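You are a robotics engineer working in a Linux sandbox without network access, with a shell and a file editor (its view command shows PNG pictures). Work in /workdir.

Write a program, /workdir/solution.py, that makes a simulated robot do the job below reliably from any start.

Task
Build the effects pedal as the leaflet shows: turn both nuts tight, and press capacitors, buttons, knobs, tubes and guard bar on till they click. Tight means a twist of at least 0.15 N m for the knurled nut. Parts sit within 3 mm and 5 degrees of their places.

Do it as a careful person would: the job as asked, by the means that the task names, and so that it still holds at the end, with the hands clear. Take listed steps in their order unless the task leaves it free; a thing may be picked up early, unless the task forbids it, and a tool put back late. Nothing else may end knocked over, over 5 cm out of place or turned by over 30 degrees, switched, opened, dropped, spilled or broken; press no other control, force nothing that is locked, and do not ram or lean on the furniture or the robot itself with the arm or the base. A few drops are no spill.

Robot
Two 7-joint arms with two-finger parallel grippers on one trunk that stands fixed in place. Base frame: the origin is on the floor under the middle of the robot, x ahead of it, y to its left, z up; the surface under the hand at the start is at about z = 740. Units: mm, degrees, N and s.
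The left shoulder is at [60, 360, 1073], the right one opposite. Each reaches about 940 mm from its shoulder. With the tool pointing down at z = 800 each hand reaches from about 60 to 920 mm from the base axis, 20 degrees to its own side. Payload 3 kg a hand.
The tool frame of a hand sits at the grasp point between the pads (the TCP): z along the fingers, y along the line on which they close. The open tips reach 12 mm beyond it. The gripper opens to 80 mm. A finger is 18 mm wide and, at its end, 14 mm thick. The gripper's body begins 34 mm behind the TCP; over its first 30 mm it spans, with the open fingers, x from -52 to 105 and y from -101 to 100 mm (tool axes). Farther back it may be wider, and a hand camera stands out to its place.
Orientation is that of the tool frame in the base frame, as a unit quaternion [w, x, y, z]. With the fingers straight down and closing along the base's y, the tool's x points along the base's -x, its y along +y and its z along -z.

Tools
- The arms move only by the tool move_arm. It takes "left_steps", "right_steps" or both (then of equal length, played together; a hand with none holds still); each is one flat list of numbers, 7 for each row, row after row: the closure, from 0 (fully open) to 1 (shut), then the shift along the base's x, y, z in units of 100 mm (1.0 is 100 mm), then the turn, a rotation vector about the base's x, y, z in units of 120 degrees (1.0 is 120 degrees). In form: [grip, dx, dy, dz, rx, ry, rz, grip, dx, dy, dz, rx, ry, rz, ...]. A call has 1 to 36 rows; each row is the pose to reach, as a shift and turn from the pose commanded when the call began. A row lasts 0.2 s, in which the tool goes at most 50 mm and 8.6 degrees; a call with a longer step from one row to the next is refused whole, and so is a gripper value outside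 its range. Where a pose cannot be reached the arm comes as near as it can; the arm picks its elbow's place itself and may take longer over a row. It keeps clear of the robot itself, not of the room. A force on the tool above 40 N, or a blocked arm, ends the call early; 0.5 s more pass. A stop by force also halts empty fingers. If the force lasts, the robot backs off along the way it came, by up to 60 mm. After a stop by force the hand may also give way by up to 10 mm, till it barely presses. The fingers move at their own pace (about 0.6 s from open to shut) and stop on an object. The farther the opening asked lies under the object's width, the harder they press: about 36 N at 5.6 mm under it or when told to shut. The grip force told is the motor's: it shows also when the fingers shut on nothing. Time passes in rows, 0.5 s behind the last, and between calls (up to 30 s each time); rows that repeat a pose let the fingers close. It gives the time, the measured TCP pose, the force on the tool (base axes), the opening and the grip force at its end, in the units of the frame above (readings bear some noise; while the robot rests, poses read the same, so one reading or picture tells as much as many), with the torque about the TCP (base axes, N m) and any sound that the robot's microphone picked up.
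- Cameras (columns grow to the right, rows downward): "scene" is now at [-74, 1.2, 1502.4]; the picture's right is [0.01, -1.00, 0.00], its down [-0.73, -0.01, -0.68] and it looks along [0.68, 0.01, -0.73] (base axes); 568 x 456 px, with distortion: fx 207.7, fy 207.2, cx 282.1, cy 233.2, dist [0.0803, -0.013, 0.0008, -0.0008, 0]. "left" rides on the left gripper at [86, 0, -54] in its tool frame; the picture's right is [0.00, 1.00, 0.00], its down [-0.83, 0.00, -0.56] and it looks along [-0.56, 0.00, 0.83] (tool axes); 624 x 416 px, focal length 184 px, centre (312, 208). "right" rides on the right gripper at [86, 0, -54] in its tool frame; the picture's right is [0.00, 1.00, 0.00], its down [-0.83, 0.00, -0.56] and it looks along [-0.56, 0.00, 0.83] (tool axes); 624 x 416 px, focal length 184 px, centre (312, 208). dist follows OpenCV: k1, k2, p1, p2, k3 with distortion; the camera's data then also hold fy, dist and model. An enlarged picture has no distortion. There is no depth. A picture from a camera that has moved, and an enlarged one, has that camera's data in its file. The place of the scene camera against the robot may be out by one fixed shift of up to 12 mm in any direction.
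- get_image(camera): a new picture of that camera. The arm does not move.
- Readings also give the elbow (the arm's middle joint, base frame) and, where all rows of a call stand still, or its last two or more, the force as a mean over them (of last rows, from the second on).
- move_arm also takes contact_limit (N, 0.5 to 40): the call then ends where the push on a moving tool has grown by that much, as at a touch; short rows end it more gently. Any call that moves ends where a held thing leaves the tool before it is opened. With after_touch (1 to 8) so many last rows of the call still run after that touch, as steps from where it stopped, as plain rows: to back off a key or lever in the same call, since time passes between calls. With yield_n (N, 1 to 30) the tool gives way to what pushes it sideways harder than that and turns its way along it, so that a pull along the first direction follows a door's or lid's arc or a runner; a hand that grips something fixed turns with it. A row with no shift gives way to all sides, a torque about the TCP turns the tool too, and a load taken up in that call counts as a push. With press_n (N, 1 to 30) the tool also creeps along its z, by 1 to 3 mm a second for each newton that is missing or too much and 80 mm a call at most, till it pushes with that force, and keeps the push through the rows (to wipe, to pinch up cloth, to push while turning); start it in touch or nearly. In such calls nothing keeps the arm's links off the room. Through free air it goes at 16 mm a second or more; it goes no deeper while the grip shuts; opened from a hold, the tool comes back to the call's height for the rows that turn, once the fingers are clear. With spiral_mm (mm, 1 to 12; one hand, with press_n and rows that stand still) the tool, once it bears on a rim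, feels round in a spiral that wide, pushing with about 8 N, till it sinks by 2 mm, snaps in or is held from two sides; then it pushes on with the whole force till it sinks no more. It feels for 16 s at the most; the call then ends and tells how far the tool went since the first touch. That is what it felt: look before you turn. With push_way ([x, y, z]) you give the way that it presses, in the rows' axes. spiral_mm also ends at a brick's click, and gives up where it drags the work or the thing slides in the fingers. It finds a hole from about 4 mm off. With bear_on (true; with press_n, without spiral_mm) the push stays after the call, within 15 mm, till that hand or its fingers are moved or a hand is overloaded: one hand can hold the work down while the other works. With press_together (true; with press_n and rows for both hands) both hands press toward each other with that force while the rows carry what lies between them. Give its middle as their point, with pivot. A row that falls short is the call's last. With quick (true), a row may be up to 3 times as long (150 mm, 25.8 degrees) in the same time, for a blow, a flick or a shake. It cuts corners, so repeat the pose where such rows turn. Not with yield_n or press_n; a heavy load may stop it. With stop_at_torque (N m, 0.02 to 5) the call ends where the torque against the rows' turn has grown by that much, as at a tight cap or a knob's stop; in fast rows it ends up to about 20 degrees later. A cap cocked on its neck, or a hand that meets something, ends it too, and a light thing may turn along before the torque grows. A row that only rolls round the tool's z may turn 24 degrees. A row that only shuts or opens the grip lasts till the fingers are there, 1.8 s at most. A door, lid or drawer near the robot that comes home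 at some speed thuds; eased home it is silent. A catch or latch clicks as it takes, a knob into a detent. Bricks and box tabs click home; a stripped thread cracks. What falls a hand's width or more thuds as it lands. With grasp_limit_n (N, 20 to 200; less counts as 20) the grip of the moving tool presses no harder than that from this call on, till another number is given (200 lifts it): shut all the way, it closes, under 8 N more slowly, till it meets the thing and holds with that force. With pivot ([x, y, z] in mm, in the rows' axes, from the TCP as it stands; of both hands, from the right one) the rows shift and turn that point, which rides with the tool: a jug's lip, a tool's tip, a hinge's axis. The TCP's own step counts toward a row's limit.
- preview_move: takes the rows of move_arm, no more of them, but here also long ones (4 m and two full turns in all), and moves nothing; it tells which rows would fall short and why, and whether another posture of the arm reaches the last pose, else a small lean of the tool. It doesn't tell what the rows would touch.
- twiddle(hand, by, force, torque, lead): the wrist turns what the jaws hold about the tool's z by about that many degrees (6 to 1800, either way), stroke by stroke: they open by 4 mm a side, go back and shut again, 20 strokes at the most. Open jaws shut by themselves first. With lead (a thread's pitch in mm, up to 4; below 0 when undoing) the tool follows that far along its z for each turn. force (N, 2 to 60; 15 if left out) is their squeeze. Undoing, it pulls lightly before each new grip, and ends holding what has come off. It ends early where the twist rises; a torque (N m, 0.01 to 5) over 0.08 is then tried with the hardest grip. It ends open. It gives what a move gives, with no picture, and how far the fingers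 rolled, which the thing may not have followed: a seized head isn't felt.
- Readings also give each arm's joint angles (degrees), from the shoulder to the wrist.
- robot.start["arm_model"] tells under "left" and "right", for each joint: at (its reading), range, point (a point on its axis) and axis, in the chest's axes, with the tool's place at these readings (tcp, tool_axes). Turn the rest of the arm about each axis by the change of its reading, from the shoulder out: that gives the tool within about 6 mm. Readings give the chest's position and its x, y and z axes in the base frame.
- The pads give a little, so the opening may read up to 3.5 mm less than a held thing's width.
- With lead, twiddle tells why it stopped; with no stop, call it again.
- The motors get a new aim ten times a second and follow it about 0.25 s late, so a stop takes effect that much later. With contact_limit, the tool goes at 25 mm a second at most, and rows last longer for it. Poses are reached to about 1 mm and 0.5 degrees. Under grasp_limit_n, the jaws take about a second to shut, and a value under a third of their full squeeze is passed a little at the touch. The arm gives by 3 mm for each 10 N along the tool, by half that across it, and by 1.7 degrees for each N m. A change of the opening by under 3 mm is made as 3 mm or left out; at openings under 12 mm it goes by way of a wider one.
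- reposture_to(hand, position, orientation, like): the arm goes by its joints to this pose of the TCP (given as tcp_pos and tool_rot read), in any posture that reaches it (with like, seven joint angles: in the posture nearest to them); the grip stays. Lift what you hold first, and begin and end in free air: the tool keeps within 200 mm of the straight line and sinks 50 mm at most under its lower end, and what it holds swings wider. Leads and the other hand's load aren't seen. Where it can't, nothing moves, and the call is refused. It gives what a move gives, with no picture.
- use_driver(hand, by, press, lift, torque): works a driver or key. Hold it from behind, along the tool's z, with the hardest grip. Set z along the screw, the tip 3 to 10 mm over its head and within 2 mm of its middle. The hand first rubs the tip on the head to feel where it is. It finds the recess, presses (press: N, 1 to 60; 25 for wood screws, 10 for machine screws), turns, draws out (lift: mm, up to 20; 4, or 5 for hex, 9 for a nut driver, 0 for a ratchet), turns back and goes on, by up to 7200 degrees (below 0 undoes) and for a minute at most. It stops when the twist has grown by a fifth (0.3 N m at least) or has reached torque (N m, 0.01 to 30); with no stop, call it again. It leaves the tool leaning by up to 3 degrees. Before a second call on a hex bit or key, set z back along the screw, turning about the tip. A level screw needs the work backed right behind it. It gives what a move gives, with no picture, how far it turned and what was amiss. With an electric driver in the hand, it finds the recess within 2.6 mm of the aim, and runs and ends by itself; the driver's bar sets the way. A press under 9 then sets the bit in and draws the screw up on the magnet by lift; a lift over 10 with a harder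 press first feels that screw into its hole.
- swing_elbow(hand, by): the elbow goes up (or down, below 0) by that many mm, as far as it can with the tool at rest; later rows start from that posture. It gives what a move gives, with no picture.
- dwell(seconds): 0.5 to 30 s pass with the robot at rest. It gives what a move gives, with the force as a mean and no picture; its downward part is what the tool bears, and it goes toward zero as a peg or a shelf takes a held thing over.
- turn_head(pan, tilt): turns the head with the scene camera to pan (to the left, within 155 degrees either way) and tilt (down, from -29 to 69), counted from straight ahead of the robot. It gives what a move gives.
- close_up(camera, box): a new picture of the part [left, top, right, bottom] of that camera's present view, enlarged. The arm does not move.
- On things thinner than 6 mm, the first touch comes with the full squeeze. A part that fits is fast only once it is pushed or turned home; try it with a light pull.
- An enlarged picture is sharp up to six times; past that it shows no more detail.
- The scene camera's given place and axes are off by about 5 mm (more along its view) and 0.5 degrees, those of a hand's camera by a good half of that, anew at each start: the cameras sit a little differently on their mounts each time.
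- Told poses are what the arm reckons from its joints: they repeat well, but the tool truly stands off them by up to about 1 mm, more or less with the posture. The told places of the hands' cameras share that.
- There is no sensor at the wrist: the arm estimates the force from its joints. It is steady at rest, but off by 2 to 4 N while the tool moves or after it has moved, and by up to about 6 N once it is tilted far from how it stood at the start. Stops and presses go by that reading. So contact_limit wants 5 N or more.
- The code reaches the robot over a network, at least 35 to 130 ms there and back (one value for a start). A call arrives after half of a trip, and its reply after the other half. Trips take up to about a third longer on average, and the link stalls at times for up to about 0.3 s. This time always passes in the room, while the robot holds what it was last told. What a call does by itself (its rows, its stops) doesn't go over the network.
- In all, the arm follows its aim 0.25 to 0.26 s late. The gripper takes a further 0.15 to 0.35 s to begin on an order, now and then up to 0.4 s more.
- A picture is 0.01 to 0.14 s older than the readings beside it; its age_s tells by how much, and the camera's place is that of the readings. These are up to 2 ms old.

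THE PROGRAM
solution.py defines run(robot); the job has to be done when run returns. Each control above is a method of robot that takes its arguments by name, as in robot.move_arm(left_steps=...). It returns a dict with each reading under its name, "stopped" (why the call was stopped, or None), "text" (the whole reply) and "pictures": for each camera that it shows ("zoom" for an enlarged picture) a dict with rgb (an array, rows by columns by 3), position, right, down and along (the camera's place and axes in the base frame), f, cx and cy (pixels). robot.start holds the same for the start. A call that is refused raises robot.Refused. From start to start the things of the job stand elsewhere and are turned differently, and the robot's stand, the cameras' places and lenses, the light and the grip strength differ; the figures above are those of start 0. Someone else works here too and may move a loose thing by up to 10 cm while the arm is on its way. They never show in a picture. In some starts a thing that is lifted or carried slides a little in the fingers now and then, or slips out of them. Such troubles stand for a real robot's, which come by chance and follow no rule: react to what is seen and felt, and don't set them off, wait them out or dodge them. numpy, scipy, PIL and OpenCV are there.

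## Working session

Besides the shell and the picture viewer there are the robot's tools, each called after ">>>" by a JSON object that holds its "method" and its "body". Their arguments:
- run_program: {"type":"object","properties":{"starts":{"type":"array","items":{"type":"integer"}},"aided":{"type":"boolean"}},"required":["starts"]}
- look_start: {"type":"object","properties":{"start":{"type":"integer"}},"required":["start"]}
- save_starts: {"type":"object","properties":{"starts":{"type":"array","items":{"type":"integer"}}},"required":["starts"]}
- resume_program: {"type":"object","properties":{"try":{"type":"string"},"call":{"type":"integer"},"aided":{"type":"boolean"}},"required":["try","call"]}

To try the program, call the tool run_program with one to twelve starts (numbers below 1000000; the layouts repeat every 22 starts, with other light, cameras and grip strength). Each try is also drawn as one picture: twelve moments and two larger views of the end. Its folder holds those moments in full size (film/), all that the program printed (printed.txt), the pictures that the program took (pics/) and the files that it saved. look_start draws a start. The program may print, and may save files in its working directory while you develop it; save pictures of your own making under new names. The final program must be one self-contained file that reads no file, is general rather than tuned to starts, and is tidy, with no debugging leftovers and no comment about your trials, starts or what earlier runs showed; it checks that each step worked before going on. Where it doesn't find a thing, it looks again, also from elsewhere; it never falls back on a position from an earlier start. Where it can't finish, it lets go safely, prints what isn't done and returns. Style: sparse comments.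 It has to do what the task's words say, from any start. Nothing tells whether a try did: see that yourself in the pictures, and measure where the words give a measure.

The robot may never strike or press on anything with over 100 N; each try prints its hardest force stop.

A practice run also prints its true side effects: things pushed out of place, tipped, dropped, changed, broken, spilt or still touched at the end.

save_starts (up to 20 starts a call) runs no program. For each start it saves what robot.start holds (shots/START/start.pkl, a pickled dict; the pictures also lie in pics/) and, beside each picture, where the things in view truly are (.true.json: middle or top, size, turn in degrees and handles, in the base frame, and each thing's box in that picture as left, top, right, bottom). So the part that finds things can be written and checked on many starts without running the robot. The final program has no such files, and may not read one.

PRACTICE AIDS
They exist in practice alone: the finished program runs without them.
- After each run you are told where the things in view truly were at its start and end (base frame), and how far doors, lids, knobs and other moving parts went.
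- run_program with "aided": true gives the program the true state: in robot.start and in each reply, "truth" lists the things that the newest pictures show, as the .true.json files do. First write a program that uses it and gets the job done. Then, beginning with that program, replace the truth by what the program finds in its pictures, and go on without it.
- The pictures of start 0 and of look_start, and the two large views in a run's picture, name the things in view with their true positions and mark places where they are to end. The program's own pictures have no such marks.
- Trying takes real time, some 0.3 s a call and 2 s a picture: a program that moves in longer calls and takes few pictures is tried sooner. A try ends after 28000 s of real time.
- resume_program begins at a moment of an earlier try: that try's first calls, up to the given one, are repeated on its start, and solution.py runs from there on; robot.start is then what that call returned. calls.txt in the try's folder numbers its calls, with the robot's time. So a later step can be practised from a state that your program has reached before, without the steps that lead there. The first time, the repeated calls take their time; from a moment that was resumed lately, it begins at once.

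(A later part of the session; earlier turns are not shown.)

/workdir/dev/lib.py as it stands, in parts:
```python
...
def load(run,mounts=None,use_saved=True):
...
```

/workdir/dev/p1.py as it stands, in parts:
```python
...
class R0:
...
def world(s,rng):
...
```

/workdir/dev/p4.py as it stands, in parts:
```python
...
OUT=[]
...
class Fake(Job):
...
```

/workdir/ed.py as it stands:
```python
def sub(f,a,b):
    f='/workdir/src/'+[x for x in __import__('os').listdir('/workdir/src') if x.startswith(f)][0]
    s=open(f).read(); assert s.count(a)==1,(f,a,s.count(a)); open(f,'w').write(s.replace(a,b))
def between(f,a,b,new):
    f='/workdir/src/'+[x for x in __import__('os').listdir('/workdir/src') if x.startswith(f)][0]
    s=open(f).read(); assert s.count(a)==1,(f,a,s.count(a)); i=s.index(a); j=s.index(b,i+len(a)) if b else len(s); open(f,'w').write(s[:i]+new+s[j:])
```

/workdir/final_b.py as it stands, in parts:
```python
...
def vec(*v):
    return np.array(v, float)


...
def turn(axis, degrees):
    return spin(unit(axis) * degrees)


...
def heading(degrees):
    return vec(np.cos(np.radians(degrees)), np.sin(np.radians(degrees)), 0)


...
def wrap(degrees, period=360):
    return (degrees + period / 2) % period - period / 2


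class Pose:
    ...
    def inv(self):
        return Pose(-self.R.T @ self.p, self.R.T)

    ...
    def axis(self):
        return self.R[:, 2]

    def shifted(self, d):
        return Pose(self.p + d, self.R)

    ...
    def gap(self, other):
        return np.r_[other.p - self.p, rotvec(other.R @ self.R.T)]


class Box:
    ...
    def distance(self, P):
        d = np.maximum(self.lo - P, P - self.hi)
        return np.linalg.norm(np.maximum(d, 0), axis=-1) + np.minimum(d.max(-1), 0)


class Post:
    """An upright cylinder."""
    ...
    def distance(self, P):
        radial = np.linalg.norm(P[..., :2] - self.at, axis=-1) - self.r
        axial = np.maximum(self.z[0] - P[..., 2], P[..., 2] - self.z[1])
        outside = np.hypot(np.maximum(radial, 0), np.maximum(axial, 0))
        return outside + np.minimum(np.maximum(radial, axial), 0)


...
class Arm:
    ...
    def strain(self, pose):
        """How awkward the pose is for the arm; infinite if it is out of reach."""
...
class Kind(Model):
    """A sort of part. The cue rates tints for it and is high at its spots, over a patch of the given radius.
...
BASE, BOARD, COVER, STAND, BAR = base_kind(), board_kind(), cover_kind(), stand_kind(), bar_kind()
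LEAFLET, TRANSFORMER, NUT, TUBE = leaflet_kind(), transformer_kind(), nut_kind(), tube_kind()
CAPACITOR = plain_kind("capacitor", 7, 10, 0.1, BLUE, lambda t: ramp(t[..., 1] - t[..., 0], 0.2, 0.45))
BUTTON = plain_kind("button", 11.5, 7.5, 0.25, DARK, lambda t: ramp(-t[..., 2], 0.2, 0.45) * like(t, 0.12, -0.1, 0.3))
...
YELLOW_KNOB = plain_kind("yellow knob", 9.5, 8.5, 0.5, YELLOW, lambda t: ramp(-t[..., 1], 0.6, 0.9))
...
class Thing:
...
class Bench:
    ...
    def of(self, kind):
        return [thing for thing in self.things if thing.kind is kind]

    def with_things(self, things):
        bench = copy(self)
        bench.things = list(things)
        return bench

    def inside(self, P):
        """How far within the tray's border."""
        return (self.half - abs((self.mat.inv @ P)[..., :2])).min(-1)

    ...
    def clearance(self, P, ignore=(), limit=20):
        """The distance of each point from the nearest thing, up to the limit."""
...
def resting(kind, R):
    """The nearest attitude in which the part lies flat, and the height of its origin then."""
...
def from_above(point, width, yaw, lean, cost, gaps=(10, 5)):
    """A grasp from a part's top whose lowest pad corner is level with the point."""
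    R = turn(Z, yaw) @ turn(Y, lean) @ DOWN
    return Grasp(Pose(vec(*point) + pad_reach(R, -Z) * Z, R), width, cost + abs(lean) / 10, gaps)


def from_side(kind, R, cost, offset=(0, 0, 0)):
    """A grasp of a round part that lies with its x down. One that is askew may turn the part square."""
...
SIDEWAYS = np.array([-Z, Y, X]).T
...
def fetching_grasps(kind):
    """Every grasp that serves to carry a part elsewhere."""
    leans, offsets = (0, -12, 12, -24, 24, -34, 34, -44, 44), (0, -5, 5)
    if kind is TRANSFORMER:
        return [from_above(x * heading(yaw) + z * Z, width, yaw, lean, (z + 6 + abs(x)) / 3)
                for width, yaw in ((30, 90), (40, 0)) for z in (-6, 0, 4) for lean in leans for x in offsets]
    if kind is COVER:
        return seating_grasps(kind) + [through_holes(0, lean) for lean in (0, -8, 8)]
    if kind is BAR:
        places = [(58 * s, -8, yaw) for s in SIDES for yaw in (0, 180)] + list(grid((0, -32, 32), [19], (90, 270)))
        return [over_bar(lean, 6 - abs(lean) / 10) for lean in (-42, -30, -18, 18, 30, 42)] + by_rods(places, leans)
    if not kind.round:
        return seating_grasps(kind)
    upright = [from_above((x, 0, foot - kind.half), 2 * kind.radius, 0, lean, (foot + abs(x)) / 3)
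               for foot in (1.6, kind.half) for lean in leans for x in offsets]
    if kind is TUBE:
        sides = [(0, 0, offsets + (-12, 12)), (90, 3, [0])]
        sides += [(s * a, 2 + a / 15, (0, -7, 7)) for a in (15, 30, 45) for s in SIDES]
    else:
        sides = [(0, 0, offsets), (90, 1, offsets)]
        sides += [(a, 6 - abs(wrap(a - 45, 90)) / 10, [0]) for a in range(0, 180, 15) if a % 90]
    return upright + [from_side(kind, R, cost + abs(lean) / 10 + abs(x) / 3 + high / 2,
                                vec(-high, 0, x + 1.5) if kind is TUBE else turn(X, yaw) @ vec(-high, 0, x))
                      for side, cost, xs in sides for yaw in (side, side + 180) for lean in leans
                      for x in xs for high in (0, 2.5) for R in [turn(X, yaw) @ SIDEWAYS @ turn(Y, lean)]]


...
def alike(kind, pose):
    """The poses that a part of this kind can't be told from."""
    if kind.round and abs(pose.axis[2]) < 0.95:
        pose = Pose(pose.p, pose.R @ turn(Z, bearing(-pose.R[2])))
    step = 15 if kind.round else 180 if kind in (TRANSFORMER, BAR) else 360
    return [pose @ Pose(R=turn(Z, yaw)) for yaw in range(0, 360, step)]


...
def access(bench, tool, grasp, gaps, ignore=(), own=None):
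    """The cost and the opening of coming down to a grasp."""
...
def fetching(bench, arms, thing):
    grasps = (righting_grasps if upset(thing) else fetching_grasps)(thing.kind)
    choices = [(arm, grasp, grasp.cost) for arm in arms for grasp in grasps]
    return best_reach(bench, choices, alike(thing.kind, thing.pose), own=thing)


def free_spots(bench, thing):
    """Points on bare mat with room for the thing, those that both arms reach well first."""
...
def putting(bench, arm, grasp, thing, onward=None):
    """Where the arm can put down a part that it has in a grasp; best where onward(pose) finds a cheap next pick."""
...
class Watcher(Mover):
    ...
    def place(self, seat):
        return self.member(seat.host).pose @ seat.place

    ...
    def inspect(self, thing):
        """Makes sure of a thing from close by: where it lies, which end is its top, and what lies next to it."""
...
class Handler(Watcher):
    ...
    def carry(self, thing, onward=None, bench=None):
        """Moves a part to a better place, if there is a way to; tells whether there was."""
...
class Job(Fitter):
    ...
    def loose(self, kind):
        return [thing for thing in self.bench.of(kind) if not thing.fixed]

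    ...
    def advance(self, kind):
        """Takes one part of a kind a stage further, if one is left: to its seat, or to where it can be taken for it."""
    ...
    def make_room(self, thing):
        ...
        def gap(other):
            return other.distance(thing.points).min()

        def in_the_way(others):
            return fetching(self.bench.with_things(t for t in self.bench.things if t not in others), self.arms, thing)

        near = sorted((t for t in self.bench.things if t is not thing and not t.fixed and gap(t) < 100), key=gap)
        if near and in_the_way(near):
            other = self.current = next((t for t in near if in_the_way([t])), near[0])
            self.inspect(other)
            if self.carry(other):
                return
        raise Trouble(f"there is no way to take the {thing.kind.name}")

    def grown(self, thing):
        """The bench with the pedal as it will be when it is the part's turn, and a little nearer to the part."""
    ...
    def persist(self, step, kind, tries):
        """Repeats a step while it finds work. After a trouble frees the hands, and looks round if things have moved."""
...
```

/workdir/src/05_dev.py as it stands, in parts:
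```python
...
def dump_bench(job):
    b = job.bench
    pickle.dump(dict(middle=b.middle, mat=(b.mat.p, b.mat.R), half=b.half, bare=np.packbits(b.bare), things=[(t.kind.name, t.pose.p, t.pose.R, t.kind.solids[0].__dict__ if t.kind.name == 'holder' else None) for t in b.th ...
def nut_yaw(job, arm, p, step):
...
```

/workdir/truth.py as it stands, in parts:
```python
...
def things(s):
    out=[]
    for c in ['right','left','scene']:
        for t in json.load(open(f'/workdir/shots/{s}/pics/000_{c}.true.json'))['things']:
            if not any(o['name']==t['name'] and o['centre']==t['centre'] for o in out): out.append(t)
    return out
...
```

```bash
cd /workdir && cat dev/p1.py | head -50; cat dev/p5.py; cat dev/lib.py | head -20; sed -n 133,395p src/40_sight.py
```

```text
from lib import *
NAME={'circuit board':BOARD,'transformer':TRANSFORMER,'pedal cover':COVER,'blue capacitor':CAPACITOR,'knurled nut':NUT,'foot button':BUTTON,'cream knob':CREAM_KNOB,'yellow knob':YELLOW_KNOB,'teal knob':TEAL_KNOB,'amplifier tube':TUBE,'guard bar':STAND,'pedal base':BASE}
class R0:
    def __init__(s,n): s.start=pickle.load(open(f'/workdir/shots/{n}/start.pkl','rb'))
def world(s,rng):
    B=true_base(s); bench=Bench(B); bench.mat=Pose(B+vec(-20,0,0)); bench.half=vec(169,348.5); bench.bare=bench.inside(bench.cells)>4
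    for t in true_things(s):
        if t['name'] not in NAME: continue
        k=NAME[t['name']]; c=np.array(t['centre']); R=turn(Z,t['yaw']+90)
        if k is STAND: bench.things+=[Thing(STAND,Pose(c-34*Z)),Thing(BAR,Pose(c+9*Z))]; continue
        if k in(BASE,BOARD,COVER): c=c-t['size'][2]/2*Z
        elif k.round and t['tilt']>60: R=turn(Z,t['yaw'])@turn(Y,90)
        elif t['tilt']>15: R=R@turn(R.T@Y,-t['tilt'])
        bench.things.append(Thing(k,Pose(c,R)))
    H=lambda so,p: Thing(Kind('holder',[so],None,None,[],0,25,[]),Pose(B+vec(*p,0)))
    bench.things+=[H(Post(14,(0,12)),p) for p in((-128,-277),(-64,-277))]+[H(Box((-18,18),(-4,4),(0,9)),p) for p in((-103,194),(-103,295))]+[Thing(LEAFLET,Pose(B+vec(200,0,-9)))]
    return bench,B
if __name__=='__main__':
  for s in map(int,sys.argv[1:]):
    t0=time.time(); job=Job(R0(s)); job.bench,B=world(s,None); bench=job.bench; job.base=bench.of(BASE)[0]; out=[]
    for kind in dict.fromkeys(q.kind for q in job.seats):
        for th in job.loose(kind):
            pl=job.planner(th); r=pl.pick(th.pose); txt=''
            if not r or r.cost>14:
                f=fetching(bench,job.arms,th); p=f and putting(bench,f.arm,f.grasp,th,pl.pick)
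                txt=f'F{f.arm.name[0]}{f.cost:.0f}' if f else 'NOFETCH'
                if p: th.pose=p.pose; r=pl.pick(th.pose)
            free=[q for q in job.seats if q.kind is kind and not q.thing]
            if r:
                se=pl.taking(job.rig.other(r.arm)) if pl.lying(th.pose) else pl.seating(r.arm,r.grasp)
                seat=min(free,key=lambda q:norm(job.place(q).p-se.pose.p)); txt+=f'{r.arm.name[0]}{"H" if se.arm is not r.arm else ""}{r.cost:.0f}'; ln=angle(se.tool.axis,-Z); txt+=f'^{ln:.0f}' if ln>3 else ''
            else: seat=free[0]; txt+='FAIL'
            th.pose=job.place(seat); seat.thing=th; th.fixed=True; out.append(kind.name[:3]+':'+txt)
    print(s,B[:2].astype(int),'%.0fs'%(time.time()-t0),*out,flush=True)
from p4 import *
def setup(s):
    job=Fake(R0(s)); job.bench,B=world(s,None); b=job.bench; job.base=b.of(BASE)[0]
    b.things=[t for t in b.things if t.fixed or t.kind is BAR]
    for seat in job.seats[:-1]:
        t=Thing(seat.kind,job.place(seat)); t.fixed=True; seat.thing,seat.done=t,True; b.things.append(t)
    return job,B
if __name__=='__main__':
    job,B=setup(13); b=job.bench; bar=b.of(BAR)[0]; print(B)
    R=turn(Y,99); bar.pose=Pose(vec(877,-241,758)+9*R[:,2],R)
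    import collections
    rows=[]
    for arm in job.arms:
      for g in fetching_grasps(BAR):
        for pose in alike(BAR,bar.pose):
            tool=pose@g.hold
            if pose.R[2]@g.hold.axis<-0.6 and arm.slack(tool)>0:
                rows.append((arm.name,tool.p.round(),round(angle(tool.axis,-Z)),'slack',round(arm.slack(tool)),'twist',round(arm.wrist(tool)[2]),'strain',round(arm.strain(tool),1),'room',round(room(b,tool,16,(),bar),1),access(b,tool,g,g.gaps,(),bar)))
    for r in rows: print(*r)
    f=fetching(b,job.arms,bar); print(f and (f.cost,f.tool.p))
import sys,glob,pickle,os,importlib,types
sys.path.insert(0,'/workdir'); sys.path.insert(0,'/workdir/dev')
from mont import mont
for _f in sorted(glob.glob('/workdir/src/*.py')): exec(compile(open(_f).read(),_f,'exec'))
np.set_printoptions(precision=2,suppress=True,linewidth=170)
def bgr(pic,g=0.7): return np.ascontiguousarray((255*(pic.rgb[...,::-1]/255.)**g).astype(np.uint8))
def overlay(pic,model,pose,im=None,col=None,up=1):
    im=bgr(pic) if im is None else im
    t=Trace(pic,model,pose)
    if len(t.P)==0: return im
    t.match(2); m=t.misses(pose)
    for uv,w,e in zip(t.uv,t.weight,m):
        cv2.circle(im,(int(round(uv[0]*4)),int(round(uv[1]*4))),4,col or ((0,255,0) if w>0.5 and abs(e)<1.5 else (255,0,255)),-1,cv2.LINE_AA,2)
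    return im
def crop(im,uv,w,h,z=1):
    M=np.array([[z,0,w/2-z*uv[0]],[0,z,h/2-z*uv[1]]],float); return cv2.warpAffine(im,M,(w,h),flags=cv2.INTER_LINEAR)
def orthop(pic,O,ex,ey,ru,rv,res=0.2,grid=10):
    u=np.arange(ru[0],ru[1],res); v=np.arange(rv[1],rv[0],-res)
    P=np.array(O,float)+u[None,:,None]*np.array(ex,float)+v[:,None,None]*np.array(ey,float)
    im=cv2.remap(bgr(pic),pic.project(P).astype(np.float32),None,cv2.INTER_CUBIC)
        response, found = (narrow - 0.8 * wide) * (self.source >= 0), []
        while len(found) < count and response.max() > 0.035:
            found.append(np.unravel_index(response.argmax(), response.shape))
            cv2.circle(response, (int(found[-1][1]), int(found[-1][0])), int(1.8 * radius / CELL), 0, -1)
        return found

    def sightings(self, kind, count):
        within = self.bench.inside(self.P) > {STAND: 14, BAR: -50}.get(kind, -np.inf)
        cue = kind.cue(self.tints) * within * (self.P[..., 0] > self.bench.front + 8)
        height = {COVER: 30, TRANSFORMER: 20}.get(kind, 10)
        radius = {BAR: 66, TUBE: 16}.get(kind, 30 if kind.patch > 30 else 10)
        found = []
        for cell in self.peaks(cue, kind.patch, count):
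            point = self.slid(self.P[cell], self.ground + self.bench.floor(self.P[cell]) - self.bench.level + height)
            around = point + 0.6 * kind.size * grid((-1, 0, 1), (-1, 0, 1), [0])
            shown = [p for p in self.pictures if p.shows(around).any()] if kind.big else []
            thing = locate(kind, point, shown or [self.pictures[self.source[cell]]], self.bench, radius)
            thing.score *= 1 - 0.4 * ramp(-self.bench.inside(thing.pose.p), 50, 110)
            found.append(thing)
        return [thing for thing in found if thing.pose.p[0] > self.bench.front]


def agreement(kind, pose, pictures):
    """How much more the part's place than its surroundings has the part's colour."""
    inside, outside = [], []
    for picture in pictures:
        spots = pose @ kind.spots
        halo = pose.p + (kind.size + 5) * rim(1, 0, ANY)[:, 0] @ swing(Z, picture.camera.p - pose.p).T
        if kind is BAR:
            halo = pose @ np.vstack([kind.spots * vec(1, 1 + 0.2 * s, 1) + 12 * s * Z for s in SIDES])
        spots, halo = spots[picture.shows(spots)], halo[picture.shows(halo)]
        for P, rates in ((spots, inside), (halo, outside)):
            tints = picture.tint(P)
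            if len(halo) > 4:
                tints[:, 2] = picture.light(P) - np.median(picture.light(halo))
            rates += list(kind.cue(tints))
    return np.mean(inside or [0]) - (2 if kind is BAR else 0 if kind.big else 1) * np.mean(outside or [0])


def rated(kind, fit, pictures):
    """The fitted thing with a score. Shiny parts mirror their neighbours, so from close by their edges count most."""
    tint = ramp(agreement(kind, fit.pose, pictures), 0.05, 0.7 if kind is STAND else 0.5)
    shiny = kind is BAR or kind in (TUBE, NUT) and pictures[0].scale(fit.pose.p) > 3.5
    least = 0.7 if shiny else 0.3
    edges = ramp(fit.seen, 0.15, 0.55) * {TUBE: fit.quality / 0.75, BAR: 2 * fit.quality - 0.35}.get(kind, fit.quality)
    return Thing(kind, fit.pose, float((least + (1 - least) * tint) * edges))


def best(things):
    return max(things, key=lambda thing: thing.score)


def tilts(pose, degrees):
    return [pose.nudged(np.r_[0, 0, 0, degrees * heading(a)]) for a in range(0, 360, 60)]


def locate(kind, point, pictures, bench, radius):
    """The thing that best explains the pictures, lying at rest within the radius of the point."""
    step = 5 if kind.patch > 30 else 4 if kind is BAR else 2
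    poses = [Pose((*point[:2], bench.support(point) + height), R) for R, height in kind.rests]
    if kind is STAND:
        poses = [pose.shifted(58 * s * pose.R[:, 1]) for pose in poses for s in SIDES]
    poses = sweep(kind, poses, pictures, level_shifts(radius, step), step)
    upright = [pose for pose in poses[3:] if kind.round and pose.axis[2] > 0.9]
    spread = (6, 6, 4, 5, 5, 5) if kind is BOARD else (6, 6, 1, 1, 1, 5) if kind.big else (4, 4, 1.5, 8, 8, 8)
    reaches = (6, 4, 3, 2, 1.2) if step > 2 else (2.5, 1.5, 1)
    return best(rated(kind, Fit(kind, pose, pictures, spread, reaches), pictures) for pose in poses[:3] + upright)


def flipped(pose):
    return pose @ Pose(R=turn(X, 180))


def resting(kind, R):
    """The nearest attitude in which the part lies flat, and the height of its origin then."""
    ups = [(s * rest[2], height) for rest, height in kind.rests for s in SIDES]
    if kind.round:
        ups = [(np.sign(R[2, 2]) * Z, kind.half), (unit(R[2] * vec(1, 1, 0)), kind.radius)]
    up, height = max(ups, key=lambda rest: R[2] @ rest[0])
    return swing(R @ up, Z) @ R, height


def at_rest(kind, pose, bench):
    R, height = resting(kind, pose.R)
    return Pose((*pose.p[:2], bench.support(pose.p) + height), R)


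def lies_flat(thing, bench, degrees=3):
    return norm(thing.pose.gap(at_rest(thing.kind, thing.pose, bench))[3:]) < degrees


def refine(thing, pictures, bench, radius=8):
    """The thing as close pictures show it: flat on the bench, unless a tilt explains them clearly better."""
    kind = thing.kind

    def fitted(pose, spread, reaches=(2.5, 1.5, 0.9, 0.6)):
        return rated(kind, Fit(kind, pose, pictures, spread, (*reaches, 0.8, 0.6)), pictures)

    free, level = (5, 5, 5, 15, 15, 15), (4, 4, 0.4, 1, 1, 8)
    starts = sweep(kind, [thing.pose], pictures, level_shifts(radius, 2), 2)
    if thing.inspected:
        spread = (3, 3, 0.5, 1, 1, 3) if lies_flat(thing, bench) else (3, 3, 1.5, 3, 3, 3)
        return best(fitted(pose, spread) for pose in [thing.pose] + starts)
    if not kind.big:
        starts.append(locate(kind, thing.pose.p, pictures, bench, radius).pose)
    loose = best(fitted(pose, free) for pose in starts)
    if kind is BAR:
        loose = best([loose] + [fitted(pose, free, (12, 8, 5, 3, 2, 1.2)) for pose in starts + tilts(starts[0], 10)])
    if kind is BOARD:
        return loose
    flat = best(fitted(at_rest(kind, pose, bench), level) for pose in starts + [loose.pose])
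    others = [t for t in bench.things if norm(t.pose.p - thing.pose.p) > 5]
    propped = abs(bench.inside(flat.pose.p)) < kind.size or any(t.distance(flat.points).min() < 1 for t in others)
    if not kind.big and (propped or flat.score < 0.6):
        loose = best([loose] + [fitted(pose, free, (3, 2, 1.3, 0.9)) for pose in tilts(loose.pose, 22)])
    return loose if loose.score > flat.score + (0.04 if propped and not lies_flat(loose, bench, 6) else 0.2) else flat


def tube_marks(pose, picture):
    """The higher, the better a light cap at the pose's top and a dark band between pins at its foot match the picture."""
    out = unit((pose.inv @ picture.camera.p) * vec(1, 1, 0))
    around = vec(*[turn(Z, a) @ out for a in range(-48, 49, 3)])

    def patch(r, lo, hi):
        return picture.light(pose @ (r * around + np.arange(lo, hi + 0.1, 0.5)[:, None, None] * Z))

    def banding(light):
        return abs(light[3:] - light[:-3]).mean()

    cap, band, pins = patch(7.5, 17, 25), patch(6.4, -22.5, -19.5), [patch(6, -18, -15), patch(6, -26.5, -24)]
    return (cap.mean() - 2.6 * band.mean() + 0.8 * sum(light.mean() for light in pins)
            + 2 * (banding(patch(6.2, -25, -17)) - banding(cap)))


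def right_way_round(thing, pictures):
    """The part's pose with z toward its top, and how clearly the pictures tell the ends apart."""
    poses = thing.pose, flipped(thing.pose)
    if thing.kind is TUBE:
        fits = [Fit(TUBE, pose, pictures, (4, 4, 0.4, 1, 1, 4), (2.5, 1.5, 0.9, 0.6)) for pose in poses]
        scores = [sum(6 * fit.quality + tube_marks(fit.pose, picture) for picture in pictures) for fit in fits]
        poses, marks = (thing.pose, fits[1].pose), (scores[0] - scores[1]) / 4
    elif thing.kind in (NUT, TRANSFORMER):
        marks = 1 if thing.felt else np.sign(thing.pose.axis[2])
    else:
        marks = sum(top_marks(thing, picture) for picture in pictures) if thing.kind.round else 1
    return poses[int(marks < 0)], abs(marks)


def top_marks(thing, picture):
    """Above zero if the end that the picture shows says that the part's z points to its top.
    A capacitor's foot is blue; that of a button or knob has a hole, which doesn't show in deep shade."""
    kind, pose = thing.kind, thing.pose
    end = np.sign((picture.camera.p - pose.p) @ pose.axis)
    inner, outer = (pose @ np.concatenate([rim(0.36 * kind.radius + s * d, end * kind.half, ANY, n=48)[:, 0]
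                                           for d in (1, 1.6, 2.2)]) for s in SIDES)
    facing = end * unit(picture.camera.p - inner[0]) @ pose.axis
    if picture.shows(inner).mean() < 0.9:
        return 0.0
    if kind is CAPACITOR:
        foot, lit = kind.cue(picture.tint(inner)).mean(), 1
    else:
        light = picture.light(outer).mean()
        foot, lit = ramp(light - picture.light(inner).mean(), 0.1, 0.28), ramp(light, 1.7, 2.6)
    return float(end * ramp(facing, 0.15, 0.45) * ((1 - foot) * lit - foot))


def aligned(kind, pose, reference):
    """Of the poses that look like this one, the nearest to the reference."""
    if kind.round:
        sign = 1 if kind is TUBE else np.sign(pose.axis @ reference.axis)
        return Pose(pose.p, swing(reference.axis, sign * pose.axis) @ reference.R)
    axes = [X, Y, Z] if kind is TRANSFORMER else [Z] if kind in (STAND, BAR) else []
    return min([pose] + [pose @ Pose(R=turn(axis, 180)) for axis in axes], key=lambda p: norm(p.gap(reference)[3:]))


def mat_tint(picture, P):
    """The mat is the bluest large area on the table."""
    tints = picture.tint(P[picture.shows(P)]) + picture.mount.cast
    blue = tints[:, 1] - tints[:, 0]
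    return np.median(tints[blue > np.percentile(blue, 80) - 0.12], 0) * vec(1, 1, 0)


def patches(mask, least):
    """The connected patches of a mask that cover at least so many square mm."""
    n, labels, stats, _ = cv2.connectedComponentsWithStats(mask.astype(np.uint8))
    return [labels == k for k in range(1, n) if stats[k, cv2.CC_STAT_AREA] * CELL ** 2 >= least]


def find_mat(bench, views):
    """Takes the mat's place, and that of the table's front edge, from views."""
    wood = np.any([(wooden(view.tints) > 0.4) & (view.free > 0) for view in views], 0)
    bench.front = bench.cells[np.argmax(wood.mean(1) > 0.35), 0, 0]
    plain = np.any([(like(view.tints, 0, 0, 0.11) > 0.4) & (view.free > 0) for view in views], 0)
    pieces = patches(cv2.morphologyEx(plain.astype(np.uint8), cv2.MORPH_OPEN, np.ones((5, 5))), 8000)
    if pieces:
        bench.mat, half = bench.rectangle(np.any(pieces, 0))
        bench.half, bench.bare = half + 3.5, np.any(pieces, 0)
        bench.front = min(bench.front, bench.cells[bench.bare][:, 0].min())


def find_leaflet(bench, pictures):
    poses = [Pose(bench.middle + vec(220, 0, -TRAY), R) for R, _ in LEAFLET.rests]
    pose = sweep(LEAFLET, poses, pictures, grid(np.arange(-72, 73, 8), np.arange(-200, 201, 10), [0]), 8)[0]
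    fit = Fit(LEAFLET, pose, pictures, (20, 20, 0.5, 0.1, 0.1, 5), (14, 10, 7, 5))
    return Thing(LEAFLET, fit.pose if fit.quality > 0.4 else Pose(bench.middle + vec(180, 0, -TRAY)), fit.quality)


def find_holders(bench, views):
    """The wooden rails and rings on the mat, as blocks to keep clear of."""
    wood = np.any([(wooden(view.tints) > 0.4) & (view.free > 0) for view in views], 0) & (bench.inside(bench.cells) > 14)
    holders = []
    for patch in patches(cv2.morphologyEx(wood.astype(np.uint8), cv2.MORPH_OPEN, np.ones((2, 2))), 90):
        pose, (a, b) = bench.rectangle(patch)
        solid = Post(max(a, b), (0, 12)) if min(a, b) > 0.8 * max(a, b) else Box((-a, a), (-b, b), (0, 9))
        holders.append(Thing(Kind("holder", [solid], None, None, [], 0, np.hypot(a, b) + 6, []), pose))
    return holders


def stood(stand):
    """The bar's pose in its stand."""
    return stand.pose.shifted(43 * Z)


def holds_bar(stand, pictures):
    fit = Fit(BAR, stood(stand), pictures, (1, 1, 1, 1, 1, 1))
    return fit.quality > 0.5 and fit.seen > 0.5


def take_stock(bench, views, wanted):
    """Adds the things that the views show to the bench, up to the wanted number of each kind.
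    Those seen but faintly so far have to give way to better ones."""
    def admit(found):
        for thing in sorted(found, key=lambda t: -t.score):
            mistaken = any(kind is thing.kind and norm(p - thing.pose.p) < 8 for kind, p in bench.mistakes)
            solid = [t for t in bench.things if t.kind.cue and (t.kind, thing.kind) != (STAND, BAR)]
            if (thing.score > FAINT and len(bench.of(thing.kind)) < wanted[thing.kind] and not mistaken
                    and not any(thing.overlaps(t) for t in solid)):
                for new in [thing] + [Thing(BAR, stood(thing))] * (thing.kind is STAND):
                    bench.things.append(new)
                    for view in views:
                        view.blank(new)

    def seek(kind):
        lacking = wanted[kind] - len(bench.of(kind))
        if lacking <= 0:
            return []
        found = [thing for view in views for thing in view.sightings(kind, 2 if kind.patch > 30 else lacking + 3)]
        return found + [thing for thing in faint if thing.kind is kind]

    faint = [thing for thing in bench.things if not thing.sure]
    bench.things = [thing for thing in bench.things if thing.sure]
    for view in views:
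        for thing in bench.things:
            view.blank(thing)
    if BAR in wanted:
        admit(Thing(BAR, stood(stand)) for stand in bench.of(STAND) if any(holds_bar(stand, v.pictures) for v in views))
    for kind in wanted:
        if kind.size > 25 and not kind.round and kind is not BAR:
            admit(seek(kind))
    admit([thing for kind in wanted if kind.round and kind not in (NUT, CREAM_KNOB) for thing in seek(kind)])
    admit([thing for kind in wanted if kind in (NUT, CREAM_KNOB) for thing in seek(kind)])
    if BAR in wanted:
        admit(seek(BAR))
```

```bash
cd /workdir && cp -r src src_bak_033 && cat > dev/t6.py <<'E'
from p4 import *
import io,contextlib
def stage(s,kind):
    job=Fake(R0(s)); job.bench,B=world(s,None); b=job.bench; job.base=b.of(BASE)[0]
    for t in b.things:
        if t.kind is COVER or t.kind is BOARD:
            q=t.pose.inv@b.cells; b.bare&=~((abs(q[...,:2])<t.kind.deck.hi[:2]+4).all(-1))
    last=max(k for k,q in enumerate(job.seats) if q.kind is kind)
    for seat in job.seats[:last]:
        old=[t for t in b.of(seat.kind) if not t.fixed][0]; b.things.remove(old)
        t=Thing(seat.kind,job.place(seat)); t.fixed=True; seat.thing,seat.done=t,True; b.things.append(t)
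    return job,B,job.loose(kind)[0]
def attempt(job,kind,n=8):
    OUT.clear(); DEV['troubles']=0
    with contextlib.redirect_stdout(io.StringIO()):
        try: ok=job.persist(lambda: job.advance(kind),kind,n)
        except Stuck as e: ok=False
    return ok
def rolled(job,B,t,rng):
    b=job.bench; k=t.kind
    while 1:
        p=B+vec(rng.uniform(-170,130),rng.uniform(-300,300),0); a=rng.uniform(0,360); d=heading(a)
        R=turn(Z,a+90+rng.uniform(-45,45))@turn(Y,90) if k.round and rng.random()<(0.8 if k is not NUT else 0.1) else turn(Z,a)
        pose=Pose(p+resting(k,R)[1]*Z,R); t.pose=pose
        if b.clearance(t.points,[t]).min()<3: continue
        for _ in range(200):
            t.pose=t.pose.shifted(d)
            if b.inside(t.points).min()<3: break
            if b.clearance(t.points,[t]).min()<0.8:
                return min((o for o in b.things if o is not t),key=lambda o:o.distance(t.points).min()).kind.name
if __name__=='__main__':
    seed=int(sys.argv[1]); rng=np.random.default_rng(seed); N=int(sys.argv[2]); bad=0
    for i in range(N):
        s=int(rng.integers(22)); kind=[TRANSFORMER,CAPACITOR,CAPACITOR,NUT,BUTTON,YELLOW_KNOB,TUBE][rng.integers(7)]
        job,B,t=stage(s,kind); what=rolled(job,B,t,rng); at=(t.pose.p-B)[:2].round(); pose=t.pose; t0=time.time()
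        ok=attempt(job,kind); bad+=not ok
        if not ok or len(OUT)>2: print('OK ' if ok else 'BAD',seed,i,'s',s,B[:2].round(),kind.name,'at',at,'axis',pose.axis.round(1),'by',what,'%.0fs'%(time.time()-t0),[o[:24] for o in OUT[:5]],flush=True)
    print('bad',bad,'of',N)
E
cd dev && nproc && ls ../shots | tr '\n' ' ' && for k in 1 2 3 4; do (OMP_NUM_THREADS=1 timeout 500 python t6.py $k 50 > /tmp/f$k.txt 2>&1 &) ; done; sleep 240; cat /tmp/f?.txt
```

```text
2
0 1 10 11 12 13 14 15 16 17 18 19 2 20 21 3 4 5 6 7 8 9 BAD 1 5 s 18 [755. -10.] tube at [ 92. -79.] axis [-1.  -0.3  0. ] by cover 170s ['!!there is no way to tak', '!!there is no way to tak', '!!there is no way to tak', '!!there is no way to tak', '!!there is no way to tak']
OK  3 4 s 18 [755. -10.] button at [  71. -158.] axis [0.7 0.8 0. ] by stand 19s ['tea:r7>', 'but:r7>', 'but:r1H.']
OK  4 1 s 10 [755.  90.] nut at [ -58. -251.] axis [0. 0. 1.] by holder 10s ['tub:r1>', 'nut:r1>', 'nut:l2.']
OK  4 7 s 9 [455. -10.] yellow knob at [  66. -280.] axis [0.6 0.8 0. ] by stand 16s ['gua:r3>T', 'yel:r3>', 'yel:l1H.']
```

```bash
sleep 265; cat /tmp/f?.txt; uptime
```

```text
BAD 1 5 s 18 [755. -10.] tube at [ 92. -79.] axis [-1.  -0.3  0. ] by cover 170s ['!!there is no way to tak', '!!there is no way to tak', '!!there is no way to tak', '!!there is no way to tak', '!!there is no way to tak']
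OK  1 33 s 19 [705.  90.] button at [  93. -268.] axis [0.8 0.6 0. ] by stand 9s ['gua:r3>T', 'but:r2>', 'but:r0H.']
bad 1 of 50
OK  3 4 s 18 [755. -10.] button at [  71. -158.] axis [0.7 0.8 0. ] by stand 19s ['tea:r7>', 'but:r7>', 'but:r1H.']
BAD 3 6 s 3 [605.  40.] button at [-37.  92.] axis [-0.3 -0.9  0. ] by cover 300s ['!!there is no way to tak', '!!there is no way to tak', '!!there is no way to tak', '!!there is no way to tak', '!!there is no way to tak']
OK  4 1 s 10 [755.  90.] nut at [ -58. -251.] axis [0. 0. 1.] by holder 10s ['tub:r1>', 'nut:r1>', 'nut:l2.']
OK  4 7 s 9 [455. -10.] yellow knob at [  66. -280.] axis [0.6 0.8 0. ] by stand 16s ['gua:r3>T', 'yel:r3>', 'yel:l1H.']
BAD 4 23 s 5 [705. -10.] nut at [105.  41.] axis [0. 0. 1.] by teal knob 105s ['!!there is no way to tak', '!!there is no way to tak', '!!there is no way to tak', '!!there is no way to tak', '!!there is no way to tak']
 14:25:42 up 17:14,  0 users,  load average: 2.70, 3.01, 1.85
```

```bash
cd /workdir && pkill -f t6.py; cat runs/033_start115/pics/217_zoom.json | head -c 600; echo; python - <<'E'
import json,numpy as np
from PIL import Image
for n,pts in (('217',[(1002-800,1040-900),(972-800,1012-900),(1030-800,1065-900)]),('171',[(1007-800,727-600),(968-800,731-600),(1046-800,724-600)])):
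    j=json.load(open(f'runs/033_start115/pics/{n}_zoom.json')); w=Image.open(f'runs/033_start115/pics/{n}_zoom.png').size[0]; k=w/400
    for u,v in pts:
        d=np.array(j['along'])+(u*k-j['cx'])/j['f']*np.array(j['right'])+(v*k-j['cy'])/j['f']*np.array(j['down']); p=np.array(j['position'])
        print(n,(p+d*(756-p[2])/d[2]).round(1))
E
```

```text
{"position": [575.3, 158.6, 859.7], "right": [-0.0027, 0.9952, -0.0983], "down": [0.8068, 0.0603, 0.5878], "along": [0.5909, -0.0777, -0.803], "f": 1104.9, "cx": 306.0, "cy": 103.0, "age_s": 0.042}
217 [669.6 149.8 756. ]
217 [662.9 143.9 756. ]
217 [675.8 155.5 756. ]
171 [669.5 147.9 756. ]
171 [664.  139.3 756. ]
171 [675.3 156.3 756. ]
```

```bash
cd /workdir/dev && cat > t7.py <<'E'
from t6 import *
def cases():
    job,B,t=stage(5,CAPACITOR); b=job.bench
    t.pose=Pose(vec(669,147.5,756),turn(Z,235)@turn(Y,90))
    b.of(NUT)[0].pose=Pose(vec(686,123,754)); b.of(COVER)[0].pose=Pose(vec(740,235,749))
    yield 'real',job,t
    for seed,idx in ((1,5),(3,6),(4,23)):
        rng=np.random.default_rng(seed)
        for i in range(idx+1):
            s=int(rng.integers(22)); kind=[TRANSFORMER,CAPACITOR,CAPACITOR,NUT,BUTTON,YELLOW_KNOB,TUBE][rng.integers(7)]
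            job,B,t=stage(s,kind); rolled(job,B,t,rng)
        yield (seed,idx),job,t
if __name__=='__main__':
  for name,job,t in cases():
    b=job.bench; t0=time.time(); f=fetching(b,job.arms,t); print(name,t.kind.name,t.pose.p,t.pose.axis,'fetch',f and f.cost,round(time.time()-t0,1),len(fetching_grasps(t.kind)))
    near=[o for o in b.things if o is not t and o.distance(t.points).min()<60]
    for o in near:
        f=fetching(b.with_things(q for q in b.things if q is not o),job.arms,t); print('   without',o.kind.name,round(o.distance(t.points).min(),1),o.fixed,f and round(f.cost,1))
    rng=np.random.default_rng(0); good=[]; k=t.kind; lying=abs(t.pose.axis[2])<0.5; pose=alike(k,t.pose)[0]
    for _ in range(2500):
        yaw,lean,x,high=rng.uniform(0,360),rng.uniform(-55,55),rng.uniform(-9,9),rng.uniform(0,4)
        if lying:
            if k is TUBE: x*=2
            R=turn(X,yaw)@SIDEWAYS@turn(Y,lean); g=from_side(k,R,0,vec(-high,0,x+1.5) if k is TUBE else turn(X,yaw)@vec(-high,0,x)); P=pose
        else: g=from_above((x,0,1.6+high-k.half),2*k.radius,0,lean,0); P=pose@Pose(R=turn(Z,yaw))
        tool=P@g.hold
        c,op=access(b,tool,g,(5,),(),t)
        if np.isfinite(c): good.append((round(min(a.strain(tool) for a in job.arms),1),round(yaw),round(lean),round(x,1),round(high,1)))
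    print('   room',len(good),'reach',sum(np.isfinite(g[0]) for g in good),[tuple(map(float,g)) for g in sorted(good)[:12]])
E
OMP_NUM_THREADS=1 python t7.py
```

```text
real capacitor [669.  147.5 756. ] [-0.57 -0.82  0.  ] fetch None 6.6 630
   without cover 2.1 False 1.2
   without nut 9.0 False 1.9
   without holder 51.8 True None
   room 8 reach 8 [(0.2, 322.0, 23.0, 6.9, 3.8), (0.4, 241.0, -8.0, -6.5, 2.7), (0.5, 231.0, 9.0, -7.5, 2.6), (0.5, 333.0, 32.0, 5.0, 3.7), (0.9, 238.0, -30.0, -7.6, 1.8), (1.1, 58.0, 30.0, 8.4, 0.8), (1.2, 58.0, 33.0, 7.3, 2.6), (1.8, 62.0, 10.0, 8.3, 2.9)]
(1, 5) tube [847.16 -89.13 759.3 ] [-0.97 -0.26  0.  ] fetch None 6.1 918
   without base 2.4 True None
   without circuit board 16.1 True None
   without capacitor 28.9 True None
   without cover 0.4 True 11.9
   without tube 57.3 True None
   room 192 reach 0 [(inf, 2.0, -11.0, -14.9, 2.6), (inf, 4.0, -13.0, 8.1, 2.1), (inf, 4.0, -2.0, -11.4, 3.9), (inf, 5.0, -19.0, 10.0, 1.3), (inf, 12.0, -22.0, -1.9, 3.7), (inf, 30.0, -10.0, 14.9, 3.3), (inf, 30.0, -3.0, 17.2, 1.9), (inf, 35.0, -6.0, 16.8, 2.4), (inf, 38.0, -11.0, 5.9, 3.3), (inf, 41.0, -27.0, 17.1, 2.8), (inf, 41.0, -2.0, 7.9, 3.7), (inf, 41.0, 1.0, 14.9, 3.3)]
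(3, 6) button [567.58 131.52 760.5 ] [-0.32 -0.95  0.  ] fetch None 19.0 630
   without base 1.8 True None
   without circuit board 30.6 True None
   without cover 0.7 True 10.2
   without nut 32.3 True None
   room 36 reach 36 [(0.4, 340.0, -17.0, -5.6, 1.6), (0.5, 329.0, -22.0, -7.0, 3.2), (0.5, 343.0, -19.0, -7.6, 1.2), (0.6, 337.0, -26.0, -7.6, 3.6), (0.6, 340.0, -24.0, -6.3, 3.9), (0.6, 341.0, -23.0, -1.6, 0.1), (0.6, 348.0, -21.0, -7.3, 3.1), (0.6, 349.0, -22.0, -8.2, 1.8), (0.6, 353.0, -21.0, -8.0, 3.3), (0.7, 343.0, -28.0, -3.6, 1.0), (0.8, 339.0, -30.0, -8.4, 2.7), (0.8, 339.0, -30.0, -4.6, 3.4)]
(4, 23) nut [810.    31.34 754.  ] [0. 0. 1.] fetch None 3.3 630
   without teal knob 0.0 False None
   without base 31.5 True None
   without circuit board 40.3 True None
   without capacitor 48.2 True None
   without cover 31.5 True 8.4
   room 53 reach 0 [(inf, 124.0, -8.0, 8.4, 2.2), (inf, 125.0, 7.0, 8.6, 3.1), (inf, 128.0, -9.0, 9.0, 1.3), (inf, 131.0, -19.0, 8.0, 0.8), (inf, 132.0, 2.0, 7.2, 3.4), (inf, 139.0, -23.0, 8.4, 2.6), (inf, 139.0, -19.0, 7.2, 3.6), (inf, 139.0, -12.0, 2.8, 3.9), (inf, 143.0, -6.0, 3.7, 3.2), (inf, 144.0, -32.0, 6.4, 2.1), (inf, 144.0, -16.0, 3.4, 1.7), (inf, 146.0, -18.0, 3.1, 3.7)]
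```

```bash
cd /workdir && cat > /tmp/e.py <<'E'
from ed import *
sub('70','''        def in_the_way(others):
            return fetching(self.bench.with_things(t for t in self.bench.things if t not in others), self.arms, thing)

        near = sorted((t for t in self.bench.things if t is not thing and not t.fixed and gap(t) < 100), key=gap)
        if near and in_the_way(near):
            other = self.current = next((t for t in near if in_the_way([t])), near[0])
            self.inspect(other)
            if self.carry(other):
                return
        raise''','''        def in_the_way(others):
            return fetching(self.bench.with_things(t for t in self.bench.things if t not in others), self.arms, thing)

        near = [t for t in self.bench.things if t is not thing and not t.fixed and gap(t) < 100]
        if near and in_the_way(near):
            berth = self.bench.with_things([*self.bench.things, obstacle(Post(40, (-10, 10)), Pose(thing.pose.p), 42)])
            for self.current in sorted(near, key=lambda t: (not in_the_way([t]), t.kind.big, gap(t))):
                self.inspect(self.current)
                if self.carry(self.current, bench=berth):
                    return
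        self.current = thing
        raise''')
sub('70','''            for self.current in sorted(near, key=lambda t: (not in_the_way([t]), t.kind.big, gap(t))):
                self.inspect(self.current)
                if self.carry(self.current, bench=berth):
''','''            for other in sorted(near, key=lambda t: (not in_the_way([t]), t.kind.big, gap(t))):
                self.current = other
                self.inspect(other)
                if self.carry(other, bench=berth):
''')
sub('40','''def find_holders(''','''def obstacle(solid, pose, size):
    return Thing(Kind("obstacle", [solid], None, None, [], 0, size, []), pose)


def find_holders(''')
sub('40','''        holders.append(Thing(Kind("holder", [solid], None, None, [], 0, np.hypot(a, b) + 6, []), pose))''','''        holders.append(obstacle(solid, pose, np.hypot(a, b) + 6))''')
sub('50','''        sides += [(a, 6 - abs(wrap(a - 45, 90)) / 10, [0]) for a in range(0, 180, 15) if a % 90]''','''        sides += [(a, 6 - abs(wrap(a - 45, 90)) / 10, [0] if 30 < a < 150 else offsets) for a in range(0, 180, 15) if a % 90]''')
E
PYTHONPATH=/workdir python /tmp/e.py; sed -i "s/t.kind.name == 'holder'/t.kind.name == 'obstacle'/" src/05_dev.py; sed -n 1,37p src/40_sight.py
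cd dev && cat > t8.py <<'E'
from t7 import *
for name,job,t in list(cases())[:3:2]:
    t0=time.time(); print(name,attempt(job,t.kind,4),OUT,round(time.time()-t0))
for s in range(0,22,2):
    job,B,t=stage(s,CAPACITOR); b=job.bench; c=b.of(COVER)[0]; f=fetching(b,job.arms,c); p=f and putting(b,f.arm,f.grasp,c)
    print(s,c.pose.p-B,f and round(f.cost,1),len(free_spots(b,c)),p and p.pose.p-B,flush=True)
E
OMP_NUM_THREADS=1 python t8.py
```

```text
# ---------------------------------------------------------------- finding things

TRAY = 9
CELL = 1.5
FAINT, SURE = 0.4, 0.58


class Thing:
    def __init__(self, kind, pose, score=1.0):
        self.kind, self.pose, self.score = kind, pose, score
        self.fixed = kind.name in ("base", "stand", "leaflet", "holder")
        self.inspected = self.carried = self.cleared = self.felt = False
        self.setbacks = 0

    @property
    def pose(self):
        return self._pose

    @pose.setter
    def pose(self, pose):
        self._pose, self.points = pose, pose @ self.kind.points
        self.bounds = self.points.min(0), self.points.max(0)

    @property
    def sure(self):
        return self.fixed or self.score > SURE

    def distance(self, P):
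        return self.kind.distance(self.pose.inv @ P)

    def overlaps(self, other):
        return (norm(self.pose.p - other.pose.p) < self.kind.size + other.kind.size and
                min(other.distance(np.vstack([self.points, self.pose.p])).min(), self.distance(other.points).min()) < -3)


real True ['nut:l2>', 'cap:l2>', 'cap:r1H.'] 15
(3, 6) True ['but:l9>', 'but:r1H.'] 13
0 [ 35.  245.   -0.5] 0.4 7 [-130.   65.    0.]
2 [ 35.  245.   -0.5] 0.4 2 None
4 [ 38.  283.   -0.5] 0.1 5 [ 80. 155.   0.]
6 [ 88.  221.   -0.5] 0.4 7 [ -70. -175.    0.]
8 [ 35.  245.   -0.5] 0.3 2 None
10 [ 67.  249.   -0.5] 0.2 4 None
12 [ 35.  245.   -0.5] 1.4 3 [-130.    5.    0.]
14 [ 35.  245.   -0.5] 0.4 3 None
16 [ 39.  279.   -0.5] 0.5 4 [ 95. 140.   0.]
18 [ 78.  271.   -0.5] 0.4 4 None
20 [ 35.  245.   -0.5] 0.3 4 None
```

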